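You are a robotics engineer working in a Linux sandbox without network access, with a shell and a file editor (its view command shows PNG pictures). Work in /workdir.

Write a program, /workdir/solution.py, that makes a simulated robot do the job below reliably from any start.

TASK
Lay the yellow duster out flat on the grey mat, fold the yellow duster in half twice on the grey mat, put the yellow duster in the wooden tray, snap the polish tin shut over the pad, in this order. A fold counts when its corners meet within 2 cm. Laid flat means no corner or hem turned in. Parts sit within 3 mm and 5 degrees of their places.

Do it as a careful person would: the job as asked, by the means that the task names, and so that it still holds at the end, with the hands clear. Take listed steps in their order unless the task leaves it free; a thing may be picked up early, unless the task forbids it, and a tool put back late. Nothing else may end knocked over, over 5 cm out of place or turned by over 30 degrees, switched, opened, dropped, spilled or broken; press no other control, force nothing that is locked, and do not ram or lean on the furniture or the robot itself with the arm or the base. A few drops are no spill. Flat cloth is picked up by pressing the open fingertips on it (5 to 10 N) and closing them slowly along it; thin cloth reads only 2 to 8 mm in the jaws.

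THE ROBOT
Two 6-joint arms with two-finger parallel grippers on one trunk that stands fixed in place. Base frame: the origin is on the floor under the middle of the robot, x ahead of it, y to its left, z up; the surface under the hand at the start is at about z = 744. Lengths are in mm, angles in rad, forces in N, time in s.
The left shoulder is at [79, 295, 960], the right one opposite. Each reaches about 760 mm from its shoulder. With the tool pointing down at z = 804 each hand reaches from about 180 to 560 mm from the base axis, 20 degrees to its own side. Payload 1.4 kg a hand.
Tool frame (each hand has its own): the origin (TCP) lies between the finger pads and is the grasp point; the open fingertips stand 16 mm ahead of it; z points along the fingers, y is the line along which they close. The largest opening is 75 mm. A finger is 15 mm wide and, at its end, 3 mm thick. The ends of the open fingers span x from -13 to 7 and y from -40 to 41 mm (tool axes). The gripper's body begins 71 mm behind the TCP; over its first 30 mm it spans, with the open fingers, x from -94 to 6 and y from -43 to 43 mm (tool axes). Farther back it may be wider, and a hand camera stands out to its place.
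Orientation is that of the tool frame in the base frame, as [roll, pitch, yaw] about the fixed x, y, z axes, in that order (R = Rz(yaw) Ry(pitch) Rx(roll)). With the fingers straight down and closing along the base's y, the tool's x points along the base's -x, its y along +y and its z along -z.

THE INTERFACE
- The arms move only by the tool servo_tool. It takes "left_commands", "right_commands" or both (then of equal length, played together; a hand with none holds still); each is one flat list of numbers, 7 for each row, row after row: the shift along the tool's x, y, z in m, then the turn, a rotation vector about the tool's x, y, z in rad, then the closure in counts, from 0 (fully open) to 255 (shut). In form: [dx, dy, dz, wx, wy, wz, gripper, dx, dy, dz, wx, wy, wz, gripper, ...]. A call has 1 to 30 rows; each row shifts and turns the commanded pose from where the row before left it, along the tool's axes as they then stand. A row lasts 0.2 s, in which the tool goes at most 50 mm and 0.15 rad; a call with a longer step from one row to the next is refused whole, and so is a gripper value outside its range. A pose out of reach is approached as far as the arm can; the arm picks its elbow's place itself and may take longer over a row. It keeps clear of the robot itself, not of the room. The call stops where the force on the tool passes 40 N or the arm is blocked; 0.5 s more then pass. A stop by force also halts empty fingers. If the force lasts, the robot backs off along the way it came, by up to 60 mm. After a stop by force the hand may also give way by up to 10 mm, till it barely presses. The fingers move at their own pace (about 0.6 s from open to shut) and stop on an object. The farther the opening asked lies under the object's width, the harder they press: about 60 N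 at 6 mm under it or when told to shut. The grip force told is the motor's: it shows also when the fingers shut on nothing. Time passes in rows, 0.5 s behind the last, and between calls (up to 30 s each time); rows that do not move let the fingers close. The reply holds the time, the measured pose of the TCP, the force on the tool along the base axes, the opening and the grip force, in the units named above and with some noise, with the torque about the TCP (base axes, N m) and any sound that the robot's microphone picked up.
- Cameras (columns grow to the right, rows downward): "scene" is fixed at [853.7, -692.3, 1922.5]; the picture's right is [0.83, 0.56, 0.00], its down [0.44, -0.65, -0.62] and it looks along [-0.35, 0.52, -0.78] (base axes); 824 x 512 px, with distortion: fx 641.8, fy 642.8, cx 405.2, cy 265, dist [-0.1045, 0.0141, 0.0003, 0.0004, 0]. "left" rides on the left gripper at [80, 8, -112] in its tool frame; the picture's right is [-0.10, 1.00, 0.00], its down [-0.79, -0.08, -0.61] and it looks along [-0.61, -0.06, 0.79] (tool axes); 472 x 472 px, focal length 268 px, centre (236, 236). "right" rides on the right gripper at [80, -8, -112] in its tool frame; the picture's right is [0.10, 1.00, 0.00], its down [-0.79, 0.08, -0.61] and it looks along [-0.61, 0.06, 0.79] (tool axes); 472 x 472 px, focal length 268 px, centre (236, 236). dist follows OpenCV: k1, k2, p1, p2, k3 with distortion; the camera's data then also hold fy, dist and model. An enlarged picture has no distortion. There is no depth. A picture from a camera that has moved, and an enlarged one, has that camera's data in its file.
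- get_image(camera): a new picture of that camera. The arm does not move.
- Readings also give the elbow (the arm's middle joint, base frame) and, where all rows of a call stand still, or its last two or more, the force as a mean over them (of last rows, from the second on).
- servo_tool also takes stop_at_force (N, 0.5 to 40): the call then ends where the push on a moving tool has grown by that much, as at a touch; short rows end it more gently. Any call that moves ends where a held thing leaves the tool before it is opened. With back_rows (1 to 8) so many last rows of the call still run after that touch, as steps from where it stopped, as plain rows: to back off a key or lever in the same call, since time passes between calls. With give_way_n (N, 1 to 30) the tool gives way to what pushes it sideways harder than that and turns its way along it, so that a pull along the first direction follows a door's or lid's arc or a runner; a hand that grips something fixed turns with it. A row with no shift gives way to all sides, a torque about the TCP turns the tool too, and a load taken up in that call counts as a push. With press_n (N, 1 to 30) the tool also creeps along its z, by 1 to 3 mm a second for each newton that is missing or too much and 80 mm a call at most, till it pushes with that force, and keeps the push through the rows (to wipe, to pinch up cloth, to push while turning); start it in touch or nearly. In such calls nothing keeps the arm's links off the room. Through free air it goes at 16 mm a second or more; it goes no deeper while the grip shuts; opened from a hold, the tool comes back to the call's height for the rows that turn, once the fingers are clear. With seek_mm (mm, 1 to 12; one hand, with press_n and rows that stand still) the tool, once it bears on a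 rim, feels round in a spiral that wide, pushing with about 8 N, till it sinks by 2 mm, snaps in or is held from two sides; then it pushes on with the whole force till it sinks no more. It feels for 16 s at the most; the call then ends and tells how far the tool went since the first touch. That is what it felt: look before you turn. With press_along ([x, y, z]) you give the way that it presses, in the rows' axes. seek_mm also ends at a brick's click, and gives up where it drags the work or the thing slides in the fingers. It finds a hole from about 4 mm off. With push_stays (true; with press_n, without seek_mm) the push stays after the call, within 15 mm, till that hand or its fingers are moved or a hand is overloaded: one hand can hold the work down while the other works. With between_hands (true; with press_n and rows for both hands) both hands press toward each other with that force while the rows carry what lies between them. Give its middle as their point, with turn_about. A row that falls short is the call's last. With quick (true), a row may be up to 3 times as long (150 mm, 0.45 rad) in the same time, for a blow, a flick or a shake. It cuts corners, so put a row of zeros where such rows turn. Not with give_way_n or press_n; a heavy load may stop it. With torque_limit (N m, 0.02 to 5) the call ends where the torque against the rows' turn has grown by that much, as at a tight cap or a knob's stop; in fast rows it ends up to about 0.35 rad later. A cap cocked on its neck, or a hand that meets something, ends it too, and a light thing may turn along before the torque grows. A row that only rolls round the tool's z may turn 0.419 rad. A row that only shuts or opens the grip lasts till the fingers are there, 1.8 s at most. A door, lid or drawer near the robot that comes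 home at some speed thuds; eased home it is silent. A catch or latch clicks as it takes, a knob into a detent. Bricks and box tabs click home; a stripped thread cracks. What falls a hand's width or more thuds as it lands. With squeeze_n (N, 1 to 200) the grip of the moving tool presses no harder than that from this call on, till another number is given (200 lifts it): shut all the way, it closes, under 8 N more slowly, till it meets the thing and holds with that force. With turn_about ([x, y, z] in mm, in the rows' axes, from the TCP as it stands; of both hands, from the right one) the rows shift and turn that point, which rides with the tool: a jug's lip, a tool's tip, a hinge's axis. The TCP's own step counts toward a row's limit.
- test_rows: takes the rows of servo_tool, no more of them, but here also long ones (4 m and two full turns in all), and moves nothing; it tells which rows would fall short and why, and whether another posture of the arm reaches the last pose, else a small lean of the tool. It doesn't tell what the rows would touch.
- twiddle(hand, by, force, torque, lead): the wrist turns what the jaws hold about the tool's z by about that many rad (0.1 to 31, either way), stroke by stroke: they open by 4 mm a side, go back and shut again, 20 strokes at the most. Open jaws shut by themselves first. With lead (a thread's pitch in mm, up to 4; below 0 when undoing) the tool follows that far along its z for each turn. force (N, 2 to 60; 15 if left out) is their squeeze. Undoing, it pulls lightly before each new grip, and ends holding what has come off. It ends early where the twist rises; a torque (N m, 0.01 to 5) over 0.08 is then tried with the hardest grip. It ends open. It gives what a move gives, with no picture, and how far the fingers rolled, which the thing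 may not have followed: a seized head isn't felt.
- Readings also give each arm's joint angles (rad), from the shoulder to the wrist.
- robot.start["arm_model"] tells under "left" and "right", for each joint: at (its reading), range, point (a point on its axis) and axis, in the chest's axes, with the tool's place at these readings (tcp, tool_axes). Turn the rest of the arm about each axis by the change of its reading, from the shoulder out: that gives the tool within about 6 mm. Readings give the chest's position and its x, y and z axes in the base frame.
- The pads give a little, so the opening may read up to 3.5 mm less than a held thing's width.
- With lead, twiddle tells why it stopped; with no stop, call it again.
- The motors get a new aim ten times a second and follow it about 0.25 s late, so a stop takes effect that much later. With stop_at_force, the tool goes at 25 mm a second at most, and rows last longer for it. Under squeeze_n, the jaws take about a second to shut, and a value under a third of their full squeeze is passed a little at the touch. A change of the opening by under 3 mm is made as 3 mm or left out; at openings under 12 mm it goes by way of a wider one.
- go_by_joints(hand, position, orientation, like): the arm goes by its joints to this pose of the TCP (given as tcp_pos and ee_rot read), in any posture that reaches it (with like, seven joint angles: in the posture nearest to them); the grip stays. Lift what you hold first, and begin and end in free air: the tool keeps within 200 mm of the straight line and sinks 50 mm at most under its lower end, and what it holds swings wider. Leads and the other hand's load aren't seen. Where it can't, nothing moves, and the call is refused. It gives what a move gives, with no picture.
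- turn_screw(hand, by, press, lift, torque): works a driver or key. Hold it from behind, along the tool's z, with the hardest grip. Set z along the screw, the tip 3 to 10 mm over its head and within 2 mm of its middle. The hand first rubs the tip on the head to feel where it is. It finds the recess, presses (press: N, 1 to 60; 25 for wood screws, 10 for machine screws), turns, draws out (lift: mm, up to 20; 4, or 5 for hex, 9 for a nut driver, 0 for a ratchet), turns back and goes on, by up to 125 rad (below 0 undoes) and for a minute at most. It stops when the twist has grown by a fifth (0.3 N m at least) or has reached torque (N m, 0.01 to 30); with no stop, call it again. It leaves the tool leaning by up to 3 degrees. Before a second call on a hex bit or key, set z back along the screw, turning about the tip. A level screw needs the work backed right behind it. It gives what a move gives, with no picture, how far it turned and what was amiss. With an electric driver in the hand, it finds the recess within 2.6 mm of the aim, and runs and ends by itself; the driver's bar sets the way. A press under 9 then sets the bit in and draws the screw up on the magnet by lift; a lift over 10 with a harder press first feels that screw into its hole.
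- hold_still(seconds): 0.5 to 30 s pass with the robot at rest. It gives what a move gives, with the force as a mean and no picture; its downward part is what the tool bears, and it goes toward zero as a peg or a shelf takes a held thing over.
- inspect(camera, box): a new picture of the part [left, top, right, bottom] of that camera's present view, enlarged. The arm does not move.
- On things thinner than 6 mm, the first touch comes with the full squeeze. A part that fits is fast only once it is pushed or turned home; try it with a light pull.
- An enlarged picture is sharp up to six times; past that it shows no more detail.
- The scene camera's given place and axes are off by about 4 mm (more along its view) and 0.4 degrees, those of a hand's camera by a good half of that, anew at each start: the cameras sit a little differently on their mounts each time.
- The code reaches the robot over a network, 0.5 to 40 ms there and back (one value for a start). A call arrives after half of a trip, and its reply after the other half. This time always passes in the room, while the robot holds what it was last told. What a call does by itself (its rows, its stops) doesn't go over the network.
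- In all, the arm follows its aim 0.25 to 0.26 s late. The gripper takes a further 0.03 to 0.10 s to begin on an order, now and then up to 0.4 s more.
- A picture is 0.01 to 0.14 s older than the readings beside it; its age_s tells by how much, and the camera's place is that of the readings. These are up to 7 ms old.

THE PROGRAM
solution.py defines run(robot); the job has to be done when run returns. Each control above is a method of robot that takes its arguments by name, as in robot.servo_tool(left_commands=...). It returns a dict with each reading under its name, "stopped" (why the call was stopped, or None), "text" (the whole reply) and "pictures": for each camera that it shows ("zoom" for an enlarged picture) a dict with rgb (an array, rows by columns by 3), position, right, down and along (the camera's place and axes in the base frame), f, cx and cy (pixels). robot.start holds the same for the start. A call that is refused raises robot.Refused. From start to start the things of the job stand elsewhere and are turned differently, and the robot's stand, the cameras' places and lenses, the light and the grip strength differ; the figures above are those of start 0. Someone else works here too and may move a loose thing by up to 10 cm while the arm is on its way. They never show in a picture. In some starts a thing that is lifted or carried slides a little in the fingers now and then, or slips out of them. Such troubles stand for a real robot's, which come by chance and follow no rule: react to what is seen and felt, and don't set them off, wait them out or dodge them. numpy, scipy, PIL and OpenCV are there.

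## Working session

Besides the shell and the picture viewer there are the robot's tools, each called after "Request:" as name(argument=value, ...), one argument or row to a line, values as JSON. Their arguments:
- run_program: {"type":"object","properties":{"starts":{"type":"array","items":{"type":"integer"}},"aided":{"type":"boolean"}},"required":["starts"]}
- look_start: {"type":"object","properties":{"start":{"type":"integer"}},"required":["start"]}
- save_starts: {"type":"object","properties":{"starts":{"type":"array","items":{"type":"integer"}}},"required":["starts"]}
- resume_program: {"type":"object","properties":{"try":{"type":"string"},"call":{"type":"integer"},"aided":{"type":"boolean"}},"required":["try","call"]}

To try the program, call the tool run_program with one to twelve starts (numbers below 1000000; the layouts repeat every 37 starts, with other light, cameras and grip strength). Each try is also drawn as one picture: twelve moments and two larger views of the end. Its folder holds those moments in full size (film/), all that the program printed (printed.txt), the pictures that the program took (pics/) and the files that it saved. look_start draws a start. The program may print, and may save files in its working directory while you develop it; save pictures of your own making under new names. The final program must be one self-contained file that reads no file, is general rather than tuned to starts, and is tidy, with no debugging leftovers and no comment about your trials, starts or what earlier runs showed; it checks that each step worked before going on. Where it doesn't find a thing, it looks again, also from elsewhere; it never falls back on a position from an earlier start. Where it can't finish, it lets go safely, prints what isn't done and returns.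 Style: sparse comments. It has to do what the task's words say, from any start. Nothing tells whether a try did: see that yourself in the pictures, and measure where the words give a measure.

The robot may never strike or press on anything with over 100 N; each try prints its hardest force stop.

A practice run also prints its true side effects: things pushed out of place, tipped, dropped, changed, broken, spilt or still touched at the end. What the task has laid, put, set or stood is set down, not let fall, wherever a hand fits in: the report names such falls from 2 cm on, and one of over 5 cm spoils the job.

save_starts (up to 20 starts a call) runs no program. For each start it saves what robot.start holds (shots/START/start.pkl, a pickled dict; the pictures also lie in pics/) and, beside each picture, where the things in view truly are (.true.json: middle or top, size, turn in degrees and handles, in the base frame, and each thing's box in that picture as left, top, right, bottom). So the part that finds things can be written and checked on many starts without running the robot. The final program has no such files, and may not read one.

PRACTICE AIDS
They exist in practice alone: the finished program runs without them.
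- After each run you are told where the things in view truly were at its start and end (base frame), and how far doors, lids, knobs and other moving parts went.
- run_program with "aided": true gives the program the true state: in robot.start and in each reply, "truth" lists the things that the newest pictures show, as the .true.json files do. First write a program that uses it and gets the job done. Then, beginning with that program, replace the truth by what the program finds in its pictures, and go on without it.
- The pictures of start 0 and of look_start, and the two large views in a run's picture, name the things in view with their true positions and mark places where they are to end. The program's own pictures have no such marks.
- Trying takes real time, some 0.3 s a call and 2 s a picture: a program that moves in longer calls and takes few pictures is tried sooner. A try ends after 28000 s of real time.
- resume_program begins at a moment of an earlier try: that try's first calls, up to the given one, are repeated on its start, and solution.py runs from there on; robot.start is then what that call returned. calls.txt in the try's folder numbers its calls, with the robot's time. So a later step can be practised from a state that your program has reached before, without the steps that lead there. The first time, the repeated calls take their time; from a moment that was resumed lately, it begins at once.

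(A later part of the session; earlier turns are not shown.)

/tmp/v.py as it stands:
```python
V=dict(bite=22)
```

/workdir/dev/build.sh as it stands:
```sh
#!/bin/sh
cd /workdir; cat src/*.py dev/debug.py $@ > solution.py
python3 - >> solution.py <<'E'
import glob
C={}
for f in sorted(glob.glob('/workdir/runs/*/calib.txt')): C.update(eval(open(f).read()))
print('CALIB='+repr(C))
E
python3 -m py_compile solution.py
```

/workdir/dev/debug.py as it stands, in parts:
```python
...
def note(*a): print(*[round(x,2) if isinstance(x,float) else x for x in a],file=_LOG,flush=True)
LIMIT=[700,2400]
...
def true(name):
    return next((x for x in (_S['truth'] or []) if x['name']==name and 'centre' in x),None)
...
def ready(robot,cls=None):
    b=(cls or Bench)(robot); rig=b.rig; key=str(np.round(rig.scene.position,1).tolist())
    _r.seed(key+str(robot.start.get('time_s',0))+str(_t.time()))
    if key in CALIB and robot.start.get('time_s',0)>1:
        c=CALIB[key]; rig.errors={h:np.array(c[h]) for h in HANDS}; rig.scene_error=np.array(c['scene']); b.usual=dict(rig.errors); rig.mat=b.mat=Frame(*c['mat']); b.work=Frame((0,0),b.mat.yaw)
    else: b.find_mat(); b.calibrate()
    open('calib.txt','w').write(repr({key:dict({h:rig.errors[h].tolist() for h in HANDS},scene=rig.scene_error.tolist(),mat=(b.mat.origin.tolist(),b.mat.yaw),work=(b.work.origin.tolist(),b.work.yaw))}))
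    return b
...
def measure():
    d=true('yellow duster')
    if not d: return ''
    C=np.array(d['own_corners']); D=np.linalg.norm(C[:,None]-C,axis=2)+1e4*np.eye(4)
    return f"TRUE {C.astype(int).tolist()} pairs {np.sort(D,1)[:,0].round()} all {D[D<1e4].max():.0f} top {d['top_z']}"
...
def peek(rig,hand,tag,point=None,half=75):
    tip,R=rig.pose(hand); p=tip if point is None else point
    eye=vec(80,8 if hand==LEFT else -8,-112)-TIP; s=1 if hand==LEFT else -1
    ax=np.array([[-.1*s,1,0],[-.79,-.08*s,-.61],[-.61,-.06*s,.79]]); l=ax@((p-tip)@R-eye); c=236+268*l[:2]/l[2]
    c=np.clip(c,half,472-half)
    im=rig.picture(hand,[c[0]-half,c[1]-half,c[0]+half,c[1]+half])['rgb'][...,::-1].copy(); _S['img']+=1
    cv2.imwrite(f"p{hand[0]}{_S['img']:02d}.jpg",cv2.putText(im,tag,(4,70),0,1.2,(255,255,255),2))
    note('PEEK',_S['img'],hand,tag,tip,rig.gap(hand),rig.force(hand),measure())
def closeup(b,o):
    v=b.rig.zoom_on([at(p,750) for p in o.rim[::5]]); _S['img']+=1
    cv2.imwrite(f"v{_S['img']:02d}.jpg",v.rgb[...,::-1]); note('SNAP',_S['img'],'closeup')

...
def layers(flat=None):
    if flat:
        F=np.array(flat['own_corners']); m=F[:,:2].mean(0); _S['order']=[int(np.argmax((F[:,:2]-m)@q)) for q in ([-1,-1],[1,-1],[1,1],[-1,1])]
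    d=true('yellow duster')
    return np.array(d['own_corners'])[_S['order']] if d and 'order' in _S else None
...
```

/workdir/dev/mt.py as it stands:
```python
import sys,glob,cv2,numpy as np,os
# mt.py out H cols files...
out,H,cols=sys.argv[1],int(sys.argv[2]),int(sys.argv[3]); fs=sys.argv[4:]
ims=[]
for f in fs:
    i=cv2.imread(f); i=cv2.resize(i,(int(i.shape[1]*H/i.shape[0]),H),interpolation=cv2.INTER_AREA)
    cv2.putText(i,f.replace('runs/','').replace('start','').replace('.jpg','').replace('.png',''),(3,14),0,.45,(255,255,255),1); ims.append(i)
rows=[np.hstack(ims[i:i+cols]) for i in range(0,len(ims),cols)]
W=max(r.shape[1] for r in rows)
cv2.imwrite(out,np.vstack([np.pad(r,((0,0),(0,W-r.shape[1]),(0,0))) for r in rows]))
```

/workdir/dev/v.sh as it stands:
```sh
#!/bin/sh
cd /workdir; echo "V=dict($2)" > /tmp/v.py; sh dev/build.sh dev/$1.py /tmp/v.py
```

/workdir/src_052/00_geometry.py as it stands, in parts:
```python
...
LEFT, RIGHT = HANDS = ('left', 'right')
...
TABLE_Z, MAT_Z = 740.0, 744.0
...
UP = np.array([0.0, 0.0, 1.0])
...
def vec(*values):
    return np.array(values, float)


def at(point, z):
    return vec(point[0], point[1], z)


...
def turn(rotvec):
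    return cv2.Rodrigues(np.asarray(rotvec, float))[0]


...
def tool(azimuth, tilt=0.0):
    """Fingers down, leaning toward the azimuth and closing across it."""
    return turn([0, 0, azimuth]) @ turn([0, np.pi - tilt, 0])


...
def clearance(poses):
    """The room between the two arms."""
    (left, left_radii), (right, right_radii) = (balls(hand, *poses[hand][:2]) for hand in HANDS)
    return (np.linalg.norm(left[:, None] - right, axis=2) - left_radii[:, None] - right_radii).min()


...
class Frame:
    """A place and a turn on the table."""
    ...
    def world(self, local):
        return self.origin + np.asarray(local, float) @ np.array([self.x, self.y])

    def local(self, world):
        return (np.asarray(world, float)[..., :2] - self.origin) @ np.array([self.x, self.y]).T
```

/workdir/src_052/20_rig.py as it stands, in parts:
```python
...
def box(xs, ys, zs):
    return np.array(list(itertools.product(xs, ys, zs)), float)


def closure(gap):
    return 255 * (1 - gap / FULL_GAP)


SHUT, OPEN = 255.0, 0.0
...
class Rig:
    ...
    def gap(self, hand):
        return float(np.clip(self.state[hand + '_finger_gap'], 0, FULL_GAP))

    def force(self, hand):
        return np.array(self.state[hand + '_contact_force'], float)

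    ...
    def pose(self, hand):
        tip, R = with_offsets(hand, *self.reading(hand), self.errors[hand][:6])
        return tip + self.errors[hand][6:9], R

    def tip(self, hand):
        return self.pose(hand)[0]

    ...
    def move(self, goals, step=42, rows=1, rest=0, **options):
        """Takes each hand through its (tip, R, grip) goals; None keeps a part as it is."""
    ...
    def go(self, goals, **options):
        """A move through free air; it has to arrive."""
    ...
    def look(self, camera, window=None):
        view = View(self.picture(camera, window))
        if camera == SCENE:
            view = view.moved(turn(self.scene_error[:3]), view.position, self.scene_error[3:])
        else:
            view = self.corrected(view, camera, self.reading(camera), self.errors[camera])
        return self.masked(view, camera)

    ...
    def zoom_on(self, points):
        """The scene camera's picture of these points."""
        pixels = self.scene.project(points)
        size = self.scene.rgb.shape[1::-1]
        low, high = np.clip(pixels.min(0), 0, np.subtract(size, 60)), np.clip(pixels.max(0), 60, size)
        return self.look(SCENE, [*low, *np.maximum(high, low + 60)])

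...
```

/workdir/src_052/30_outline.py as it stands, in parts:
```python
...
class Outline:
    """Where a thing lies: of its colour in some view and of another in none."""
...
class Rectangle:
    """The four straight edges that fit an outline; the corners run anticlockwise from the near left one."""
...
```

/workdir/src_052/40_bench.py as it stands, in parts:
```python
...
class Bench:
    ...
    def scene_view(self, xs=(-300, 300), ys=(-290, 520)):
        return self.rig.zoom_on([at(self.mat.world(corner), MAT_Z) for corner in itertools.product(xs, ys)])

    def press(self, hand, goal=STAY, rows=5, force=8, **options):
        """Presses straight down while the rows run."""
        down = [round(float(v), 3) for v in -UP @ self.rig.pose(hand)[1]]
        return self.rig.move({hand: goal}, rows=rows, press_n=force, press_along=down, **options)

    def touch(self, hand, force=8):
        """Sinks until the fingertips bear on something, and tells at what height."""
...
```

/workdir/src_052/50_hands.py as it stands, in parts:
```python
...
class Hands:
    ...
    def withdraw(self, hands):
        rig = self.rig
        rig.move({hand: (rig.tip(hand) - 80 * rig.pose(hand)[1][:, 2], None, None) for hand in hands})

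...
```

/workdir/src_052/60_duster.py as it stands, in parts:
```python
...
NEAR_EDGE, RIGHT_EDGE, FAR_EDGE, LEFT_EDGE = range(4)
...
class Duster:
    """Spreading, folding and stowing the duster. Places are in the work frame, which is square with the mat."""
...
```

Request:
resume_program(
  try="052_start15",
  call=319,
  aided=true,
)

```text
start 15: the program ran to its end; ended at 439 s after 23 calls; force stops 0; side effects: none; picture: runs/054_start15/film.png
truly, at the start (base frame, mm): yellow duster middle [360.0, 55.0, 767.0], its own corners [[322.0, 95.0, 747.0], [271.0, 5.0, 756.0], [354.0, 44.0, 780.0], [456.0, 149.0, 754.0]], 23% lying open; grey mat top [495.0, -125.0, 744.0], turned -90.0 degrees; wooden tray top [510.0, 270.0, 746.0], turned -90.0 degrees; polish tin middle [332.0, 205.0, 763.0], turned 170.0 degrees; round pad middle [455.0, 428.0, 748.0], turned -88.0 degrees; polish tin lid middle [314.0, 307.0, 746.0], turned 12.0 degrees; wooden tray middle [510.0, 270.0, 755.0], turned -90.0 degrees
truly, at the end (base frame, mm): yellow duster middle [506.0, 271.0, 750.0], its own corners [[582.0, 173.0, 748.0], [576.0, 173.0, 755.0], [592.0, 203.0, 754.0], [581.0, 172.0, 747.0]], 27% lying open; grey mat top [495.0, -125.0, 744.0], turned -90.0 degrees; wooden tray top [510.0, 270.0, 746.0], turned -90.0 degrees; polish tin middle [332.0, 205.0, 763.0], turned 170.0 degrees; round pad middle [455.0, 428.0, 748.0], turned -88.0 degrees; polish tin lid middle [314.0, 307.0, 746.0], turned 12.0 degrees; wooden tray middle [510.0, 270.0, 755.0], turned -90.0 degrees; left chest side middle [495.0, -505.0, 813.0], turned -90.0 degrees; chest cover board middle [345.0, -565.0, 757.0], turned -90.0 degrees; chest partition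 middle [495.0, -565.0, 796.0], turned -90.0 degrees; right chest side middle [495.0, -625.0, 813.0], turned -90.0 degrees; board holder middle [520.0, -565.0, 751.0], turned -90.0 degrees; chest backboard middle [576.0, -565.0, 789.0], turned -90.0 degrees
```

```bash
cd /workdir; d=$(ls -d runs/* | tail -1); grep "^V \|STATE\|GAP\|NIP\|gather\|Error" $d/log.txt | cut -c1-150; python3 dev/mt.py view/a.jpg 420 3 $d/pl*.jpg $d/v02.jpg $(ls $d/v*.jpg | tail -1)
```

```text
V {'bite': 22}
STATE before [1, 0, 2] [-3, 0, 3] [0, 6, 6]  [2. 4. 7. 2.] all 9 top 760.0
   gather 25.7 lead 3.0 lag -0.16 slope 5.26 outer -1.01
   gather 20.1 lead 2.92 lag 3.48 slope 7.28 outer -0.1
   gather 13.9 lead 4.66 lag -4.15 slope 8.88 outer 0.13
   gather 1.9 lead 2.59 lag 1.17 slope 8.55 outer -1.98
NIP left => 1.9 at [407.2  16.6] err [-1.3 -0.9 -2.4] att [ 0.4 -2.8  8.4]
STATE nipped [1, -1, 2] [-4, 0, 4] [0, 12, 8]  [ 2.  5. 14.  2.] all 15 top 775.0
STATE lifted [1, 0, 2] [-3, 0, 4] [1, 15, 8]  [ 2.  4. 16.  2.] all 17 top 800.0
STATE down [1, 1, 1] [-5, 2, 8] [16, 30, 7]  [ 2.  9. 33.  2.] all 35 top 792.0
GAP 1.9
STATE free [1, 1, 1] [-5, 2, 8] [15, 29, 7]  [ 2.  9. 32.  2.] all 34 top 764.0[ WARN:0@0.023] global loadsave.cpp:275 findDecoder imread_('runs/054_start15/v02.jpg'): can't open/read file: check file path/integrity
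Traceback (most recent call last):
  File "/workdir/dev/mt.py", line 6, in <module>
    i=cv2.imread(f); i=cv2.resize(i,(int(i.shape[1]*H/i.shape[0]),H),interpolation=cv2.INTER_AREA)
                                         ^^^^^^^
AttributeError: 'NoneType' object has no attribute 'shape'
```

```bash
cd /workdir && cat > dev/xs.sh <<'E'
cd /workdir; d=$(ls -d runs/* | tail -1); grep "^V \|STATE\|GAP\|NIP\|Error\|XX" $d/log.txt | cut -c1-150; python3 dev/mt.py view/a.jpg 420 3 $d/p[lr]*.jpg $(ls $d/v*.jpg | tail -1)
E
sh dev/xs.sh >/dev/null
```

```text
(no output)
```

View /workdir/view/a.jpg

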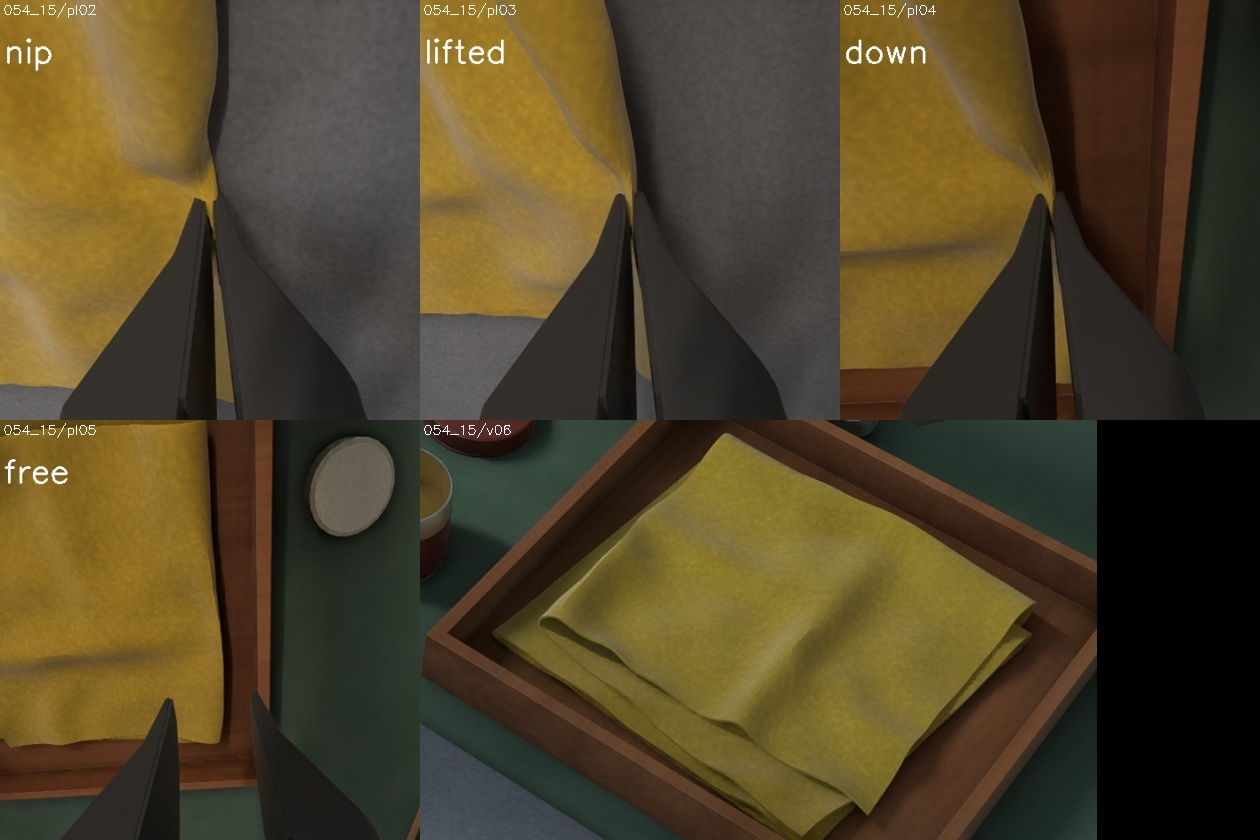

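```bash
cd /workdir && sh dev/v.sh x10 "bite=12"
```

```text
(no output)
```

Request:
resume_program(
  try="052_start15",
  call=319,
  aided=true,
)

```text
start 15: the program ran to its end; ended at 456 s after 32 calls; force stops 0; side effects: none; picture: runs/055_start15/film.png
truly, at the start (base frame, mm): yellow duster middle [360.0, 55.0, 767.0], its own corners [[322.0, 95.0, 747.0], [271.0, 5.0, 756.0], [354.0, 44.0, 780.0], [456.0, 149.0, 754.0]], 23% lying open; grey mat top [495.0, -125.0, 744.0], turned -90.0 degrees; wooden tray top [510.0, 270.0, 746.0], turned -90.0 degrees; polish tin middle [332.0, 205.0, 763.0], turned 170.0 degrees; round pad middle [455.0, 428.0, 748.0], turned -88.0 degrees; polish tin lid middle [314.0, 307.0, 746.0], turned 12.0 degrees; wooden tray middle [510.0, 270.0, 755.0], turned -90.0 degrees
truly, at the end (base frame, mm): yellow duster middle [410.0, -63.0, 748.0], its own corners [[505.0, -137.0, 747.0], [500.0, -138.0, 748.0], [503.0, -132.0, 751.0], [504.0, -137.0, 745.0]], 26% lying open; grey mat top [495.0, -125.0, 744.0], turned -90.0 degrees; wooden tray top [510.0, 270.0, 746.0], turned -90.0 degrees; round pad middle [455.0, 428.0, 748.0], turned -88.0 degrees; polish tin lid middle [314.0, 307.0, 746.0], turned 12.0 degrees; wooden tray middle [510.0, 270.0, 755.0], turned -90.0 degrees; left chest side middle [495.0, -505.0, 813.0], turned -90.0 degrees; chest cover board middle [345.0, -565.0, 757.0], turned -90.0 degrees; chest partition middle [495.0, -565.0, 796.0], turned -90.0 degrees; right chest side middle [495.0, -625.0, 813.0], turned -90.0 degrees; board holder middle [520.0, -565.0, 751.0], turned -90.0 degrees; chest backboard middle [576.0, -565.0, 789.0], turned -90.0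 degrees
<run_path>.Setback: the fingers do not catch the duster
```

```bash
cd /workdir && sh dev/xs.sh; cp view/a.jpg view/b.jpg; sh dev/v.sh x10 "bite=48"
```

```text
V {'bite': 12}
STATE before [1, 0, 2] [-3, 0, 3] [0, 6, 6]  [2. 4. 7. 2.] all 9 top 760.0
NIP left => 0.0 at [406.5  21.6] err [-0.4 -2.9 -2.7] att [ 0.4 -2.8  8.5]
NIP left => 0.0 at [406.5  21.6] err [-1.2 -1.7 -2.6] att [ 0.4 -2.8  8.5]
NIP left => 0.0 at [406.5  21.6] err [-0.4 -1.1 -2.5] att [ 0.4 -2.8  8.5][ WARN:0@0.012] global loadsave.cpp:275 findDecoder imread_('runs/055_start15/p[lr]*.jpg'): can't open/read file: check file path/integrity
Traceback (most recent call last):
  File "/workdir/dev/mt.py", line 6, in <module>
    i=cv2.imread(f); i=cv2.resize(i,(int(i.shape[1]*H/i.shape[0]),H),interpolation=cv2.INTER_AREA)
                                         ^^^^^^^
AttributeError: 'NoneType' object has no attribute 'shape'
```

Request:
resume_program(
  try="052_start15",
  call=319,
  aided=true,
)

```text
start 15: the program ran to its end; ended at 441 s after 25 calls; force stops 0; side effects: none; picture: runs/056_start15/film.png
truly, at the start (base frame, mm): yellow duster middle [360.0, 55.0, 767.0], its own corners [[322.0, 95.0, 747.0], [271.0, 5.0, 756.0], [354.0, 44.0, 780.0], [456.0, 149.0, 754.0]], 23% lying open; grey mat top [495.0, -125.0, 744.0], turned -90.0 degrees; wooden tray top [510.0, 270.0, 746.0], turned -90.0 degrees; polish tin middle [332.0, 205.0, 763.0], turned 170.0 degrees; round pad middle [455.0, 428.0, 748.0], turned -88.0 degrees; polish tin lid middle [314.0, 307.0, 746.0], turned 12.0 degrees; wooden tray middle [510.0, 270.0, 755.0], turned -90.0 degrees
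truly, at the end (base frame, mm): yellow duster middle [507.0, 258.0, 751.0], its own corners [[577.0, 158.0, 764.0], [584.0, 173.0, 757.0], [603.0, 201.0, 750.0], [577.0, 158.0, 761.0]], 27% lying open; grey mat top [495.0, -125.0, 744.0], turned -90.0 degrees; wooden tray top [510.0, 270.0, 746.0], turned -90.0 degrees; polish tin middle [332.0, 205.0, 763.0], turned 170.0 degrees; round pad middle [455.0, 428.0, 748.0], turned -88.0 degrees; polish tin lid middle [314.0, 307.0, 746.0], turned 12.0 degrees; wooden tray middle [510.0, 270.0, 755.0], turned -90.0 degrees; left chest side middle [495.0, -505.0, 813.0], turned -90.0 degrees; chest cover board middle [345.0, -565.0, 757.0], turned -90.0 degrees; chest partition middle [495.0, -565.0, 796.0], turned -90.0 degrees; right chest side middle [495.0, -625.0, 813.0], turned -90.0 degrees; board holder middle [520.0, -565.0, 751.0], turned -90.0 degrees; chest backboard middle [576.0, -565.0, 789.0], turned -90.0 degrees
```

```bash
cd /workdir && sh dev/xs.sh
```

```text
V {'bite': 48}
STATE before [1, 0, 2] [-3, 0, 3] [0, 6, 6]  [2. 4. 7. 2.] all 9 top 760.0
NIP left => 9.3 at [409.1   3.8] err [-0.7 -0.4 -2. ] att [ 0.4 -2.8  8.4]
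STATE nipped [1, 0, 2] [-3, 0, 4] [0, 13, 8]  [ 2.  4. 14.  2.] all 15 top 770.0
STATE lifted [2, 1, 2] [-3, 1, 4] [0, 14, 8]  [ 3.  5. 14.  3.] all 16 top 807.0
STATE down [0, 0, 3] [9, 14, -4] [32, 39, -11]  [ 3. 17. 35.  3.] all 52 top 785.0
GAP 5.9
STATE free [0, 0, 3] [9, 14, -4] [32, 39, -11]  [ 3. 17. 35.  3.] all 52 top 775.0
```

```bash
cd /workdir && cat > dev/x11.py <<'E'
def state(tag,frame):
    L=layers(); d=np.c_[frame.local(L)-frame.local(L[0]),L[:,2]-L[0,2]][1:]
    note('STATE',tag,*d.round().astype(int).tolist(),L[0].round(),measure().split('pairs')[1])
def side(rig,tag):
    t=rig.tip(LEFT); v=rig.zoom_on([t+d for d in box((-70,70),(-70,50),(-10,40))]); _S['img']+=1
    cv2.imwrite(f"pr{_S['img']:02d}.jpg",cv2.putText(v.rgb[...,::-1].copy(),tag,(4,70),0,1.2,(255,255,255),2))
def main(robot):
    LIMIT[:]=[300,600]
    b=ready(robot); rig=b.rig; d=Duster(b); hands=d.hands
    outline=d.look(LEFT)
    C=np.array(true('yellow duster')['own_corners']); i=int(C[:,2].argmin()); w=1 if C[(i+1)%4,2]<C[(i-1)%4,2] else -1
    _S['order']=[(i+w*k)%4 for k in range(4)]
    pack=Rectangle(outline,b.work); F=Frame((0,0),pack.yaw)
    note('V',V); state('before',F)
    tray=Frame(b.mat.world((15,395)),b.mat.yaw)
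    middle,along=pack.middle(LEFT_EDGE); K=Frame(middle,pack.yaw)
    def spade(frame,y,h,elev,gap):
        R=turn(at(frame.x,0)*(elev-np.pi/2))@tool(frame.yaw)
        return at(frame.world((V.get('x',-3),y)),MAT_Z+h)-R[:,1]*(gap/2+3),R,closure(gap)
    e,g=np.radians(V['elev']),V['gap']
    rig.go({LEFT:[spade(K,90,160,e+.3,g),spade(K,20,45,e,g)]})
    if V['pin']:
        R=turn(at(K.x,0)*0.45)@tool(K.yaw); spot=K.world((0,-V['pin']))
        rig.go({RIGHT:[(at(spot-20*K.y,MAT_Z+120),R,closure(2)),(at(spot,MAT_Z+22),R,None)]})
        b.touch(RIGHT); b.press(RIGHT,force=10,push_stays=True)
    note('XX clear',clearance({h:rig.pose(h) for h in HANDS}))
    rig.go({LEFT:spade(K,14,8,e,g)},step=20)
    b.touch(LEFT,5); note('XX touch',rig.tip(LEFT)-spade(K,14,0,e,g)[0],rig.force(LEFT))
    start=rig.tip(LEFT)
    b.press(LEFT,(start-at(K.y,0)*(14+V['depth']),None,None),rows=10,force=V.get('f',4))
    note('XX in',rig.tip(LEFT)-start,rig.force(LEFT)); peek(rig,LEFT,'in',half=120); state('in',F)
    R=rig.pose(LEFT)[1]
    rig.move({LEFT:(rig.tip(LEFT)+R[:,1]*(g/2-2)+3*UP,None,SHUT)},rows=6,rest=2)
    note('XX shut',rig.gap(LEFT),rig.force(LEFT)); peek(rig,LEFT,'shut',half=120); state('shut',F)
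    if V['pin']: rig.go({RIGHT:[(rig.tip(RIGHT)+20*UP,None,None),(rig.tip(RIGHT)+vec(0,-60,120),None,None)]})
    rig.go({LEFT:(rig.tip(LEFT)+45*UP,None,None)})
    side(rig,'lifted'); state('lifted',F)
    e2=np.radians(V.get('elev2',55)); 
    stops=[(-165,55),(-120,75),(-70,72),(-10,52),(35,36),(V.get('end',80),10)]
    rig.go({LEFT:[(*spade(tray,y,h,e2,0)[:2],None) for y,h in stops]},step=30)
    side(rig,'down'); state('down',F); note('GAP',rig.gap(LEFT))
    R=rig.pose(LEFT)[1]
    rig.move({LEFT:(rig.tip(LEFT)-R[:,1]*6,None,closure(18))},rows=3)
    hands.withdraw([LEFT])
    peek(rig,LEFT,'free',at(tray.world((0,90)),750),half=150); state('free',F)
    closeup(d,Outline(b.mat,[b.scene_view()]))
E
sh dev/v.sh x11 "elev=33,gap=40,pin=70,depth=28"
```

```text
(no output)
```

Request:
resume_program(
  try="052_start15",
  call=319,
  aided=true,
)

```text
start 15: the program ran to its end; ended at 444 s after 23 calls; force stops 0; side effects: none; picture: runs/057_start15/film.png
truly, at the start (base frame, mm): yellow duster middle [360.0, 55.0, 767.0], its own corners [[322.0, 95.0, 747.0], [271.0, 5.0, 756.0], [354.0, 44.0, 780.0], [456.0, 149.0, 754.0]], 23% lying open; grey mat top [495.0, -125.0, 744.0], turned -90.0 degrees; wooden tray top [510.0, 270.0, 746.0], turned -90.0 degrees; polish tin middle [332.0, 205.0, 763.0], turned 170.0 degrees; round pad middle [455.0, 428.0, 748.0], turned -88.0 degrees; polish tin lid middle [314.0, 307.0, 746.0], turned 12.0 degrees; wooden tray middle [510.0, 270.0, 755.0], turned -90.0 degrees
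truly, at the end (base frame, mm): yellow duster middle [511.0, 279.0, 750.0], its own corners [[588.0, 177.0, 749.0], [585.0, 195.0, 753.0], [595.0, 208.0, 754.0], [587.0, 177.0, 747.0]], 28% lying open; grey mat top [495.0, -125.0, 744.0], turned -90.0 degrees; wooden tray top [510.0, 270.0, 746.0], turned -90.0 degrees; polish tin middle [332.0, 205.0, 763.0], turned 170.0 degrees; round pad middle [455.0, 428.0, 748.0], turned -88.0 degrees; polish tin lid middle [314.0, 307.0, 746.0], turned 12.0 degrees; wooden tray middle [510.0, 270.0, 755.0], turned -90.0 degrees; left chest side middle [495.0, -505.0, 813.0], turned -90.0 degrees
```

```bash
cd /workdir && sh dev/xs.sh
```

```text
V {'elev': 33, 'gap': 40, 'pin': 70, 'depth': 28}
STATE before [1, 0, 2] [-3, 0, 3] [0, 6, 6] [ 504. -137.  745.]  [2. 4. 7. 2.] all 9 top 760.0
XX clear 70.38
XX touch [-0.7 -0.7 -5.8] [0.  2.  2.9]
XX in [  7.4 -40.3   0.3] [-1.   4.5  4.9]
STATE in [1, 0, 2] [-4, 1, 3] [0, 6, 7] [ 504. -137.  745.]  [2. 5. 8. 2.] all 9 top 772.0
XX shut 7.8 [ 0.3 -1.7  3.4]
STATE shut [1, -1, 2] [-4, 0, 3] [0, 5, 6] [ 504. -136.  745.]  [2. 5. 7. 2.] all 8 top 771.0
STATE lifted [1, 1, 1] [-5, 6, 4] [-2, 14, 7] [ 505. -134.  745.]  [ 2.  9. 10.  2.] all 16 top 801.0
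STATE down [1, 1, 2] [1, 18, 6] [12, 29, 7] [587. 177. 747.]  [ 2. 16. 16.  2.] all 33 top 782.0
GAP 3.4
STATE free [1, 0, 2] [1, 18, 6] [12, 29, 7] [587. 177. 747.]  [ 2. 16. 16.  2.] all 33 top 767.0
```

View /workdir/view/a.jpg

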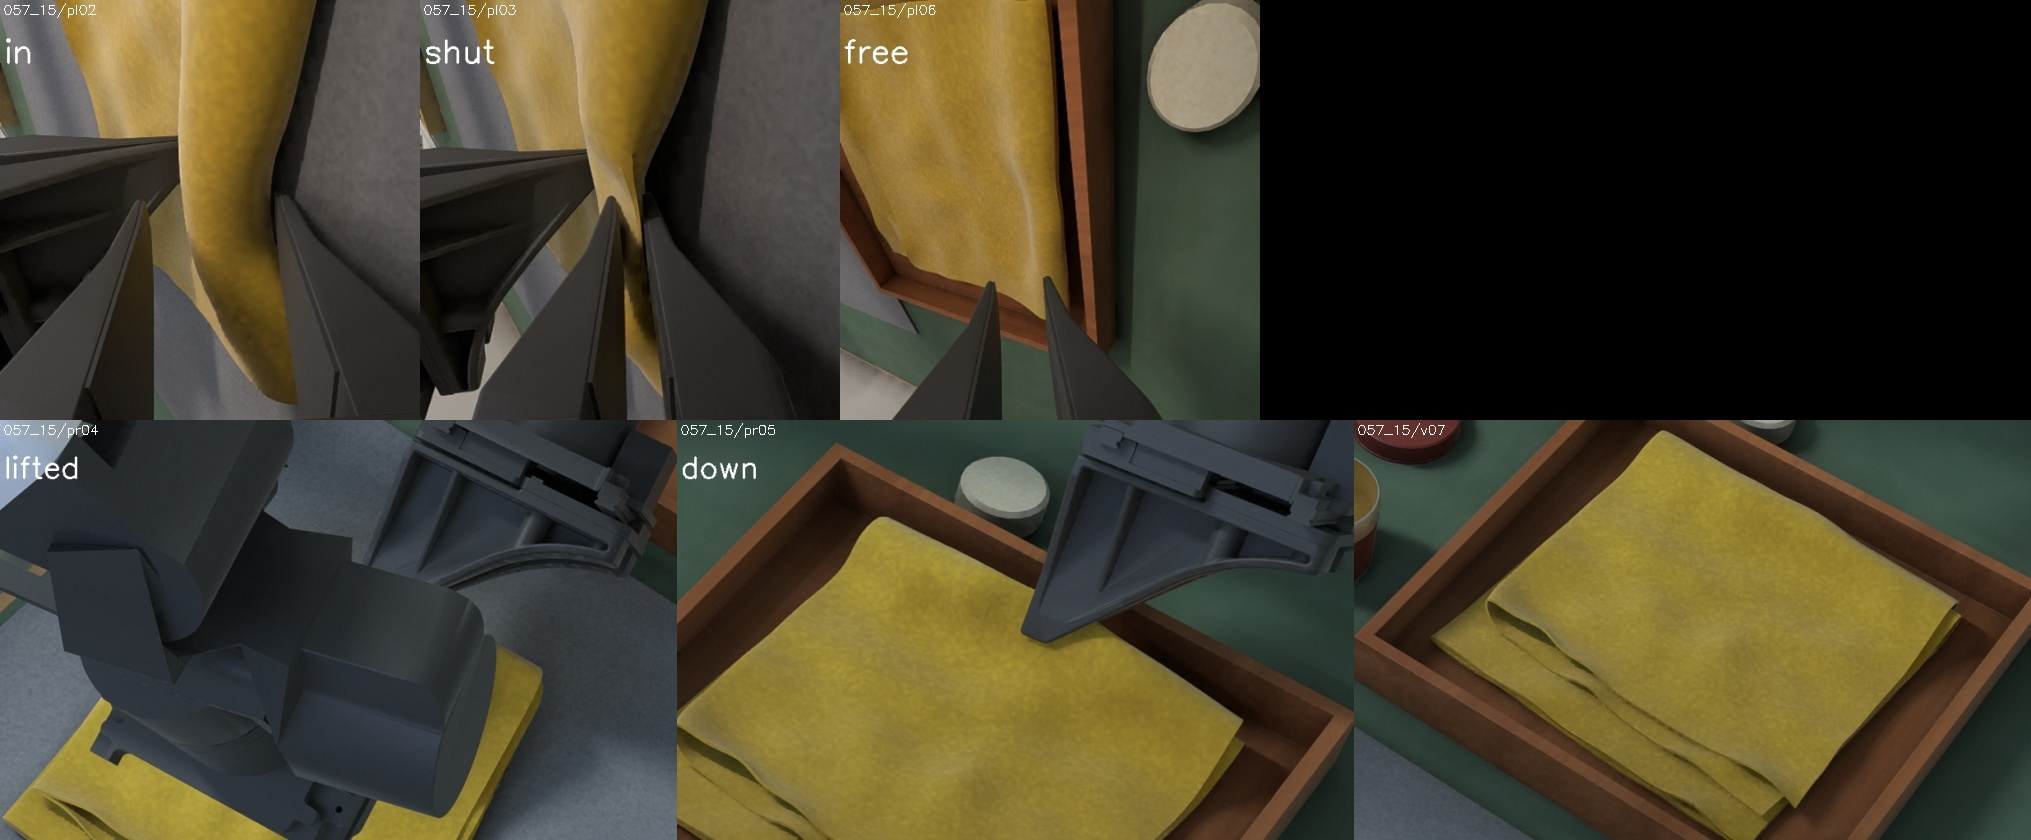

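```bash
cd /workdir && sh dev/v.sh x11 "elev=28,gap=36,pin=50,depth=14"
```

```text
(no output)
```

Request:
resume_program(
  try="052_start15",
  call=319,
  aided=true,
)

```text
start 15: the program ran to its end; ended at 446 s after 24 calls; force stops 0; side effects: none; picture: runs/058_start15/film.png
truly, at the start (base frame, mm): yellow duster middle [360.0, 55.0, 767.0], its own corners [[322.0, 95.0, 747.0], [271.0, 5.0, 756.0], [354.0, 44.0, 780.0], [456.0, 149.0, 754.0]], 23% lying open; grey mat top [495.0, -125.0, 744.0], turned -90.0 degrees; wooden tray top [510.0, 270.0, 746.0], turned -90.0 degrees; polish tin middle [332.0, 205.0, 763.0], turned 170.0 degrees; round pad middle [455.0, 428.0, 748.0], turned -88.0 degrees; polish tin lid middle [314.0, 307.0, 746.0], turned 12.0 degrees; wooden tray middle [510.0, 270.0, 755.0], turned -90.0 degrees
truly, at the end (base frame, mm): yellow duster middle [503.0, 262.0, 751.0], its own corners [[574.0, 159.0, 748.0], [570.0, 167.0, 753.0], [579.0, 184.0, 756.0], [573.0, 158.0, 747.0]], 27% lying open; grey mat top [495.0, -125.0, 744.0], turned -90.0 degrees; wooden tray top [510.0, 270.0, 746.0], turned -90.0 degrees; polish tin middle [332.0, 205.0, 763.0], turned 170.0 degrees; round pad middle [455.0, 428.0, 748.0], turned -88.0 degrees; polish tin lid middle [314.0, 307.0, 746.0], turned 12.0 degrees; wooden tray middle [510.0, 270.0, 755.0], turned -90.0 degrees; left chest side middle [495.0, -505.0, 813.0], turned -90.0 degrees
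```

```bash
cd /workdir && sed -i 's/420 3/330 3/' dev/xs.sh; sh dev/xs.sh
```

```text
V {'elev': 28, 'gap': 36, 'pin': 50, 'depth': 14}
STATE before [1, 0, 2] [-3, 0, 3] [0, 6, 6] [ 504. -137.  745.]  [2. 4. 7. 2.] all 9 top 760.0
XX clear 54.39
XX touch [-0.7 -1.3 -6.4] [-0.6  3.2  3.7]
XX in [  5.5 -26.9   0.6] [-1.6  1.1  1.4]
STATE in [1, 0, 2] [-3, 0, 3] [0, 6, 7] [ 504. -137.  745.]  [2. 4. 7. 2.] all 9 top 767.0
XX shut 2.2 [0.4 0.1 1.8]
STATE shut [1, 0, 2] [-3, -1, 3] [0, 5, 6] [ 505. -135.  745.]  [2. 4. 7. 2.] all 8 top 768.0
STATE lifted [1, 1, 2] [-5, 3, 3] [-2, 9, 7] [ 505. -134.  745.]  [2. 6. 8. 2.] all 12 top 798.0
STATE down [1, 1, 1] [-2, 9, 6] [10, 25, 9] [573. 158. 747.]  [ 2. 10. 19.  2.] all 28 top 769.0
GAP 1.9
STATE free [1, 1, 1] [-2, 9, 6] [10, 25, 9] [573. 158. 747.]  [ 2. 10. 19.  2.] all 28 top 768.0
```

View /workdir/view/a.jpg

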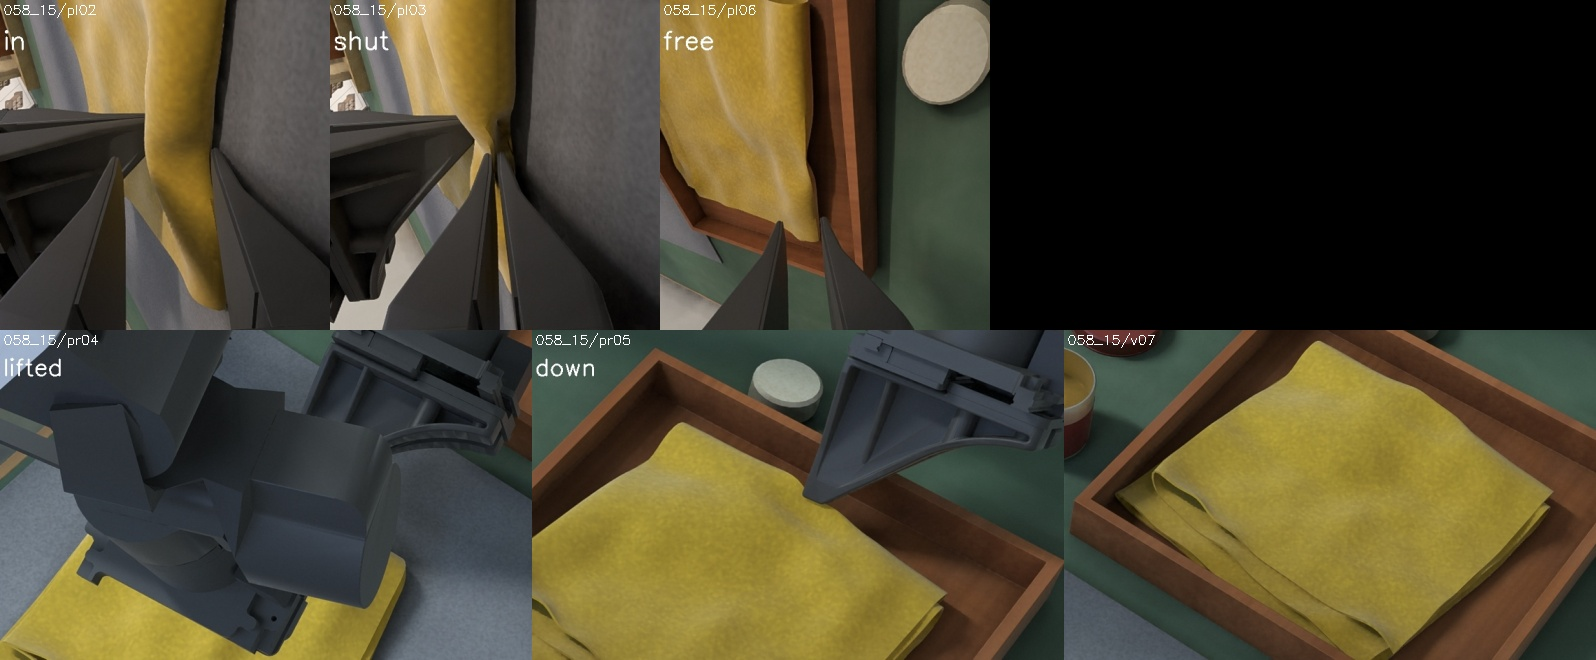

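```bash
cd /workdir && sh dev/v.sh x11 "elev=26,gap=32,pin=0,depth=6,end=92"
```

```text
(no output)
```

Request:
resume_program(
  try="052_start15",
  call=319,
  aided=true,
)

```text
start 15: the program ran to its end; ended at 436 s after 18 calls; force stops 1, the hardest at 40 N; side effects: none; picture: runs/059_start15/film.png
truly, at the start (base frame, mm): yellow duster middle [360.0, 55.0, 767.0], its own corners [[322.0, 95.0, 747.0], [271.0, 5.0, 756.0], [354.0, 44.0, 780.0], [456.0, 149.0, 754.0]], 23% lying open; grey mat top [495.0, -125.0, 744.0], turned -90.0 degrees; wooden tray top [510.0, 270.0, 746.0], turned -90.0 degrees; polish tin middle [332.0, 205.0, 763.0], turned 170.0 degrees; round pad middle [455.0, 428.0, 748.0], turned -88.0 degrees; polish tin lid middle [314.0, 307.0, 746.0], turned 12.0 degrees; wooden tray middle [510.0, 270.0, 755.0], turned -90.0 degrees
truly, at the end (base frame, mm): yellow duster middle [511.0, 277.0, 750.0], its own corners [[593.0, 178.0, 749.0], [590.0, 199.0, 751.0], [593.0, 203.0, 753.0], [591.0, 178.0, 747.0]], 27% lying open; grey mat top [495.0, -125.0, 744.0], turned -90.0 degrees; wooden tray top [510.0, 270.0, 746.0], turned -90.0 degrees; polish tin middle [332.0, 205.0, 763.0], turned 170.0 degrees; round pad middle [455.0, 428.0, 748.0], turned -88.0 degrees; polish tin lid middle [314.0, 307.0, 746.0], turned 12.0 degrees; wooden tray middle [510.0, 270.0, 755.0], turned -90.0 degrees; left chest side middle [495.0, -505.0, 813.0], turned -90.0 degrees; chest cover board middle [345.0, -565.0, 757.0], turned -90.0 degrees; chest partition middle [495.0, -565.0, 796.0], turned -90.0 degrees; right chest side middle [495.0, -625.0, 813.0], turned -90.0 degrees; board holder middle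 [520.0, -565.0, 751.0], turned -90.0 degrees; chest backboard middle [576.0, -565.0, 789.0], turned -90.0 degrees
```

```bash
cd /workdir && sh dev/xs.sh
```

```text
V {'elev': 26, 'gap': 32, 'pin': 0, 'depth': 6, 'end': 92}
STATE before [1, 0, 2] [-3, 0, 3] [0, 6, 6] [ 504. -137.  745.]  [2. 4. 7. 2.] all 9 top 760.0
XX clear 413.3
XX touch [-1.1 -2.  -6.4] [-1.4  1.5  2.7]
XX in [  4.4 -18.7   0.4] [0.2 2.8 3.4]
STATE in [1, 0, 2] [-3, -1, 3] [0, 6, 6] [ 504. -137.  745.]  [2. 4. 7. 2.] all 9 top 760.0
XX shut 2.8 [0.4 0.1 2.4]
STATE shut [1, 0, 2] [-2, 7, 4] [1, 14, 6] [ 504. -137.  745.]  [2. 8. 8. 2.] all 15 top 765.0
STATE lifted [1, 0, 1] [-3, 13, 5] [0, 19, 6] [ 505. -135.  745.]  [1. 7. 7. 1.] all 20 top 793.0
STATE down [2, 0, 2] [2, 21, 4] [6, 24, 6] [591. 178. 747.]  [3. 5. 5. 3.] all 26 top 771.0
GAP 2.5
STATE free [2, 0, 2] [2, 21, 4] [6, 24, 6] [591. 178. 747.]  [3. 5. 5. 3.] all 26 top 769.0
```

View /workdir/view/a.jpg

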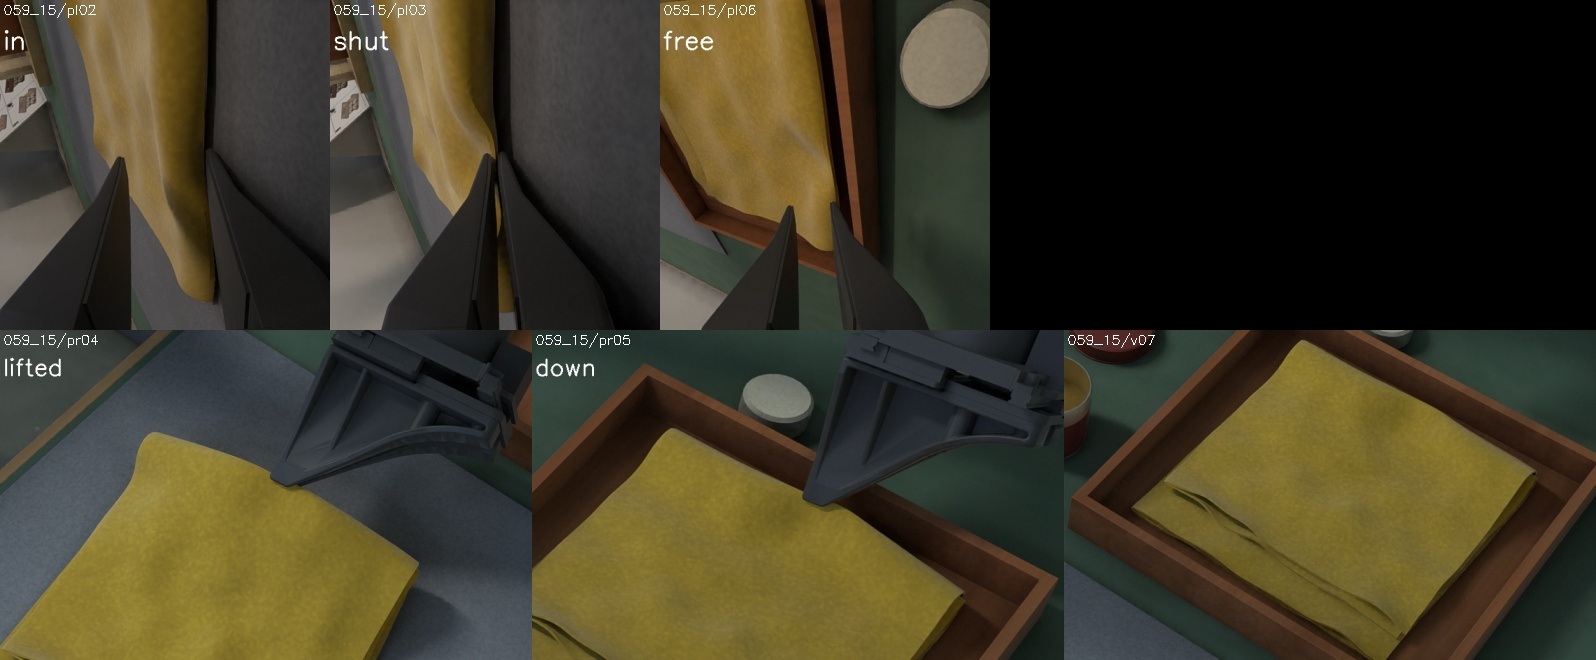

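```bash
cd /workdir && grep -i "stopped" runs/059_start15/log.txt | cut -c1-200; sh dev/v.sh x11 "elev=33,gap=13,pin=0,depth=18,end=84,elev2=65"
```

```text
  #15 servo_tool t=435.4 w=39 2  l[502, 396, 830] F[-2, 0, 0] g18.0 the left forearm leant on something, up to 7 N stops so far: 1, the hardest at 40 N stopped in row 2 (left hand): the force on the t
```

Request:
resume_program(
  try="052_start15",
  call=319,
  aided=true,
)

```text
start 15: the program ran to its end; ended at 437 s after 18 calls; force stops 0; side effects: none; picture: runs/060_start15/film.png
truly, at the start (base frame, mm): yellow duster middle [360.0, 55.0, 767.0], its own corners [[322.0, 95.0, 747.0], [271.0, 5.0, 756.0], [354.0, 44.0, 780.0], [456.0, 149.0, 754.0]], 23% lying open; grey mat top [495.0, -125.0, 744.0], turned -90.0 degrees; wooden tray top [510.0, 270.0, 746.0], turned -90.0 degrees; polish tin middle [332.0, 205.0, 763.0], turned 170.0 degrees; round pad middle [455.0, 428.0, 748.0], turned -88.0 degrees; polish tin lid middle [314.0, 307.0, 746.0], turned 12.0 degrees; wooden tray middle [510.0, 270.0, 755.0], turned -90.0 degrees
truly, at the end (base frame, mm): yellow duster middle [410.0, -63.0, 748.0], its own corners [[505.0, -137.0, 747.0], [501.0, -137.0, 748.0], [503.0, -131.0, 751.0], [504.0, -137.0, 745.0]], 26% lying open; grey mat top [495.0, -125.0, 744.0], turned -90.0 degrees; wooden tray top [510.0, 270.0, 746.0], turned -90.0 degrees; polish tin middle [332.0, 205.0, 763.0], turned 170.0 degrees; round pad middle [455.0, 428.0, 748.0], turned -88.0 degrees; polish tin lid middle [314.0, 307.0, 746.0], turned 12.0 degrees; wooden tray middle [510.0, 270.0, 755.0], turned -90.0 degrees; left chest side middle [495.0, -505.0, 813.0], turned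 -90.0 degrees; chest cover board middle [345.0, -565.0, 757.0], turned -90.0 degrees; chest partition middle [495.0, -565.0, 796.0], turned -90.0 degrees; right chest side middle [495.0, -625.0, 813.0], turned -90.0 degrees; board holder middle [520.0, -565.0, 751.0], turned -90.0 degrees; chest backboard middle [576.0, -565.0, 789.0], turned -90.0 degrees
```

```bash
cd /workdir && sh dev/xs.sh
```

```text
V {'elev': 33, 'gap': 13, 'pin': 0, 'depth': 18, 'end': 84, 'elev2': 65}
STATE before [1, 0, 2] [-3, 0, 3] [0, 6, 6] [ 504. -137.  745.]  [2. 4. 7. 2.] all 9 top 760.0
XX clear 416.02
XX touch [-0.6 -1.2 -6.2] [-1.2  2.3  3.1]
XX in [  6.  -31.1   0.4] [0.2 4.1 4.4]
STATE in [1, 0, 2] [-3, -1, 3] [0, 5, 6] [ 504. -137.  745.]  [2. 4. 7. 2.] all 8 top 771.0
XX shut 0.0 [1.1 0.3 1.1]
STATE shut [1, 0, 2] [-3, -1, 3] [0, 5, 6] [ 504. -137.  745.]  [2. 4. 7. 2.] all 8 top 772.0
STATE lifted [1, 0, 2] [-3, 0, 3] [0, 6, 6] [ 504. -137.  745.]  [2. 4. 7. 2.] all 9 top 760.0
STATE down [1, 0, 2] [-3, 0, 3] [0, 6, 6] [ 504. -137.  745.]  [2. 4. 7. 2.] all 9 top 760.0
GAP 0.0
STATE free [1, 0, 2] [-3, 0, 3] [0, 6, 6] [ 504. -137.  745.]  [2. 4. 7. 2.] all 9 top 760.0
```

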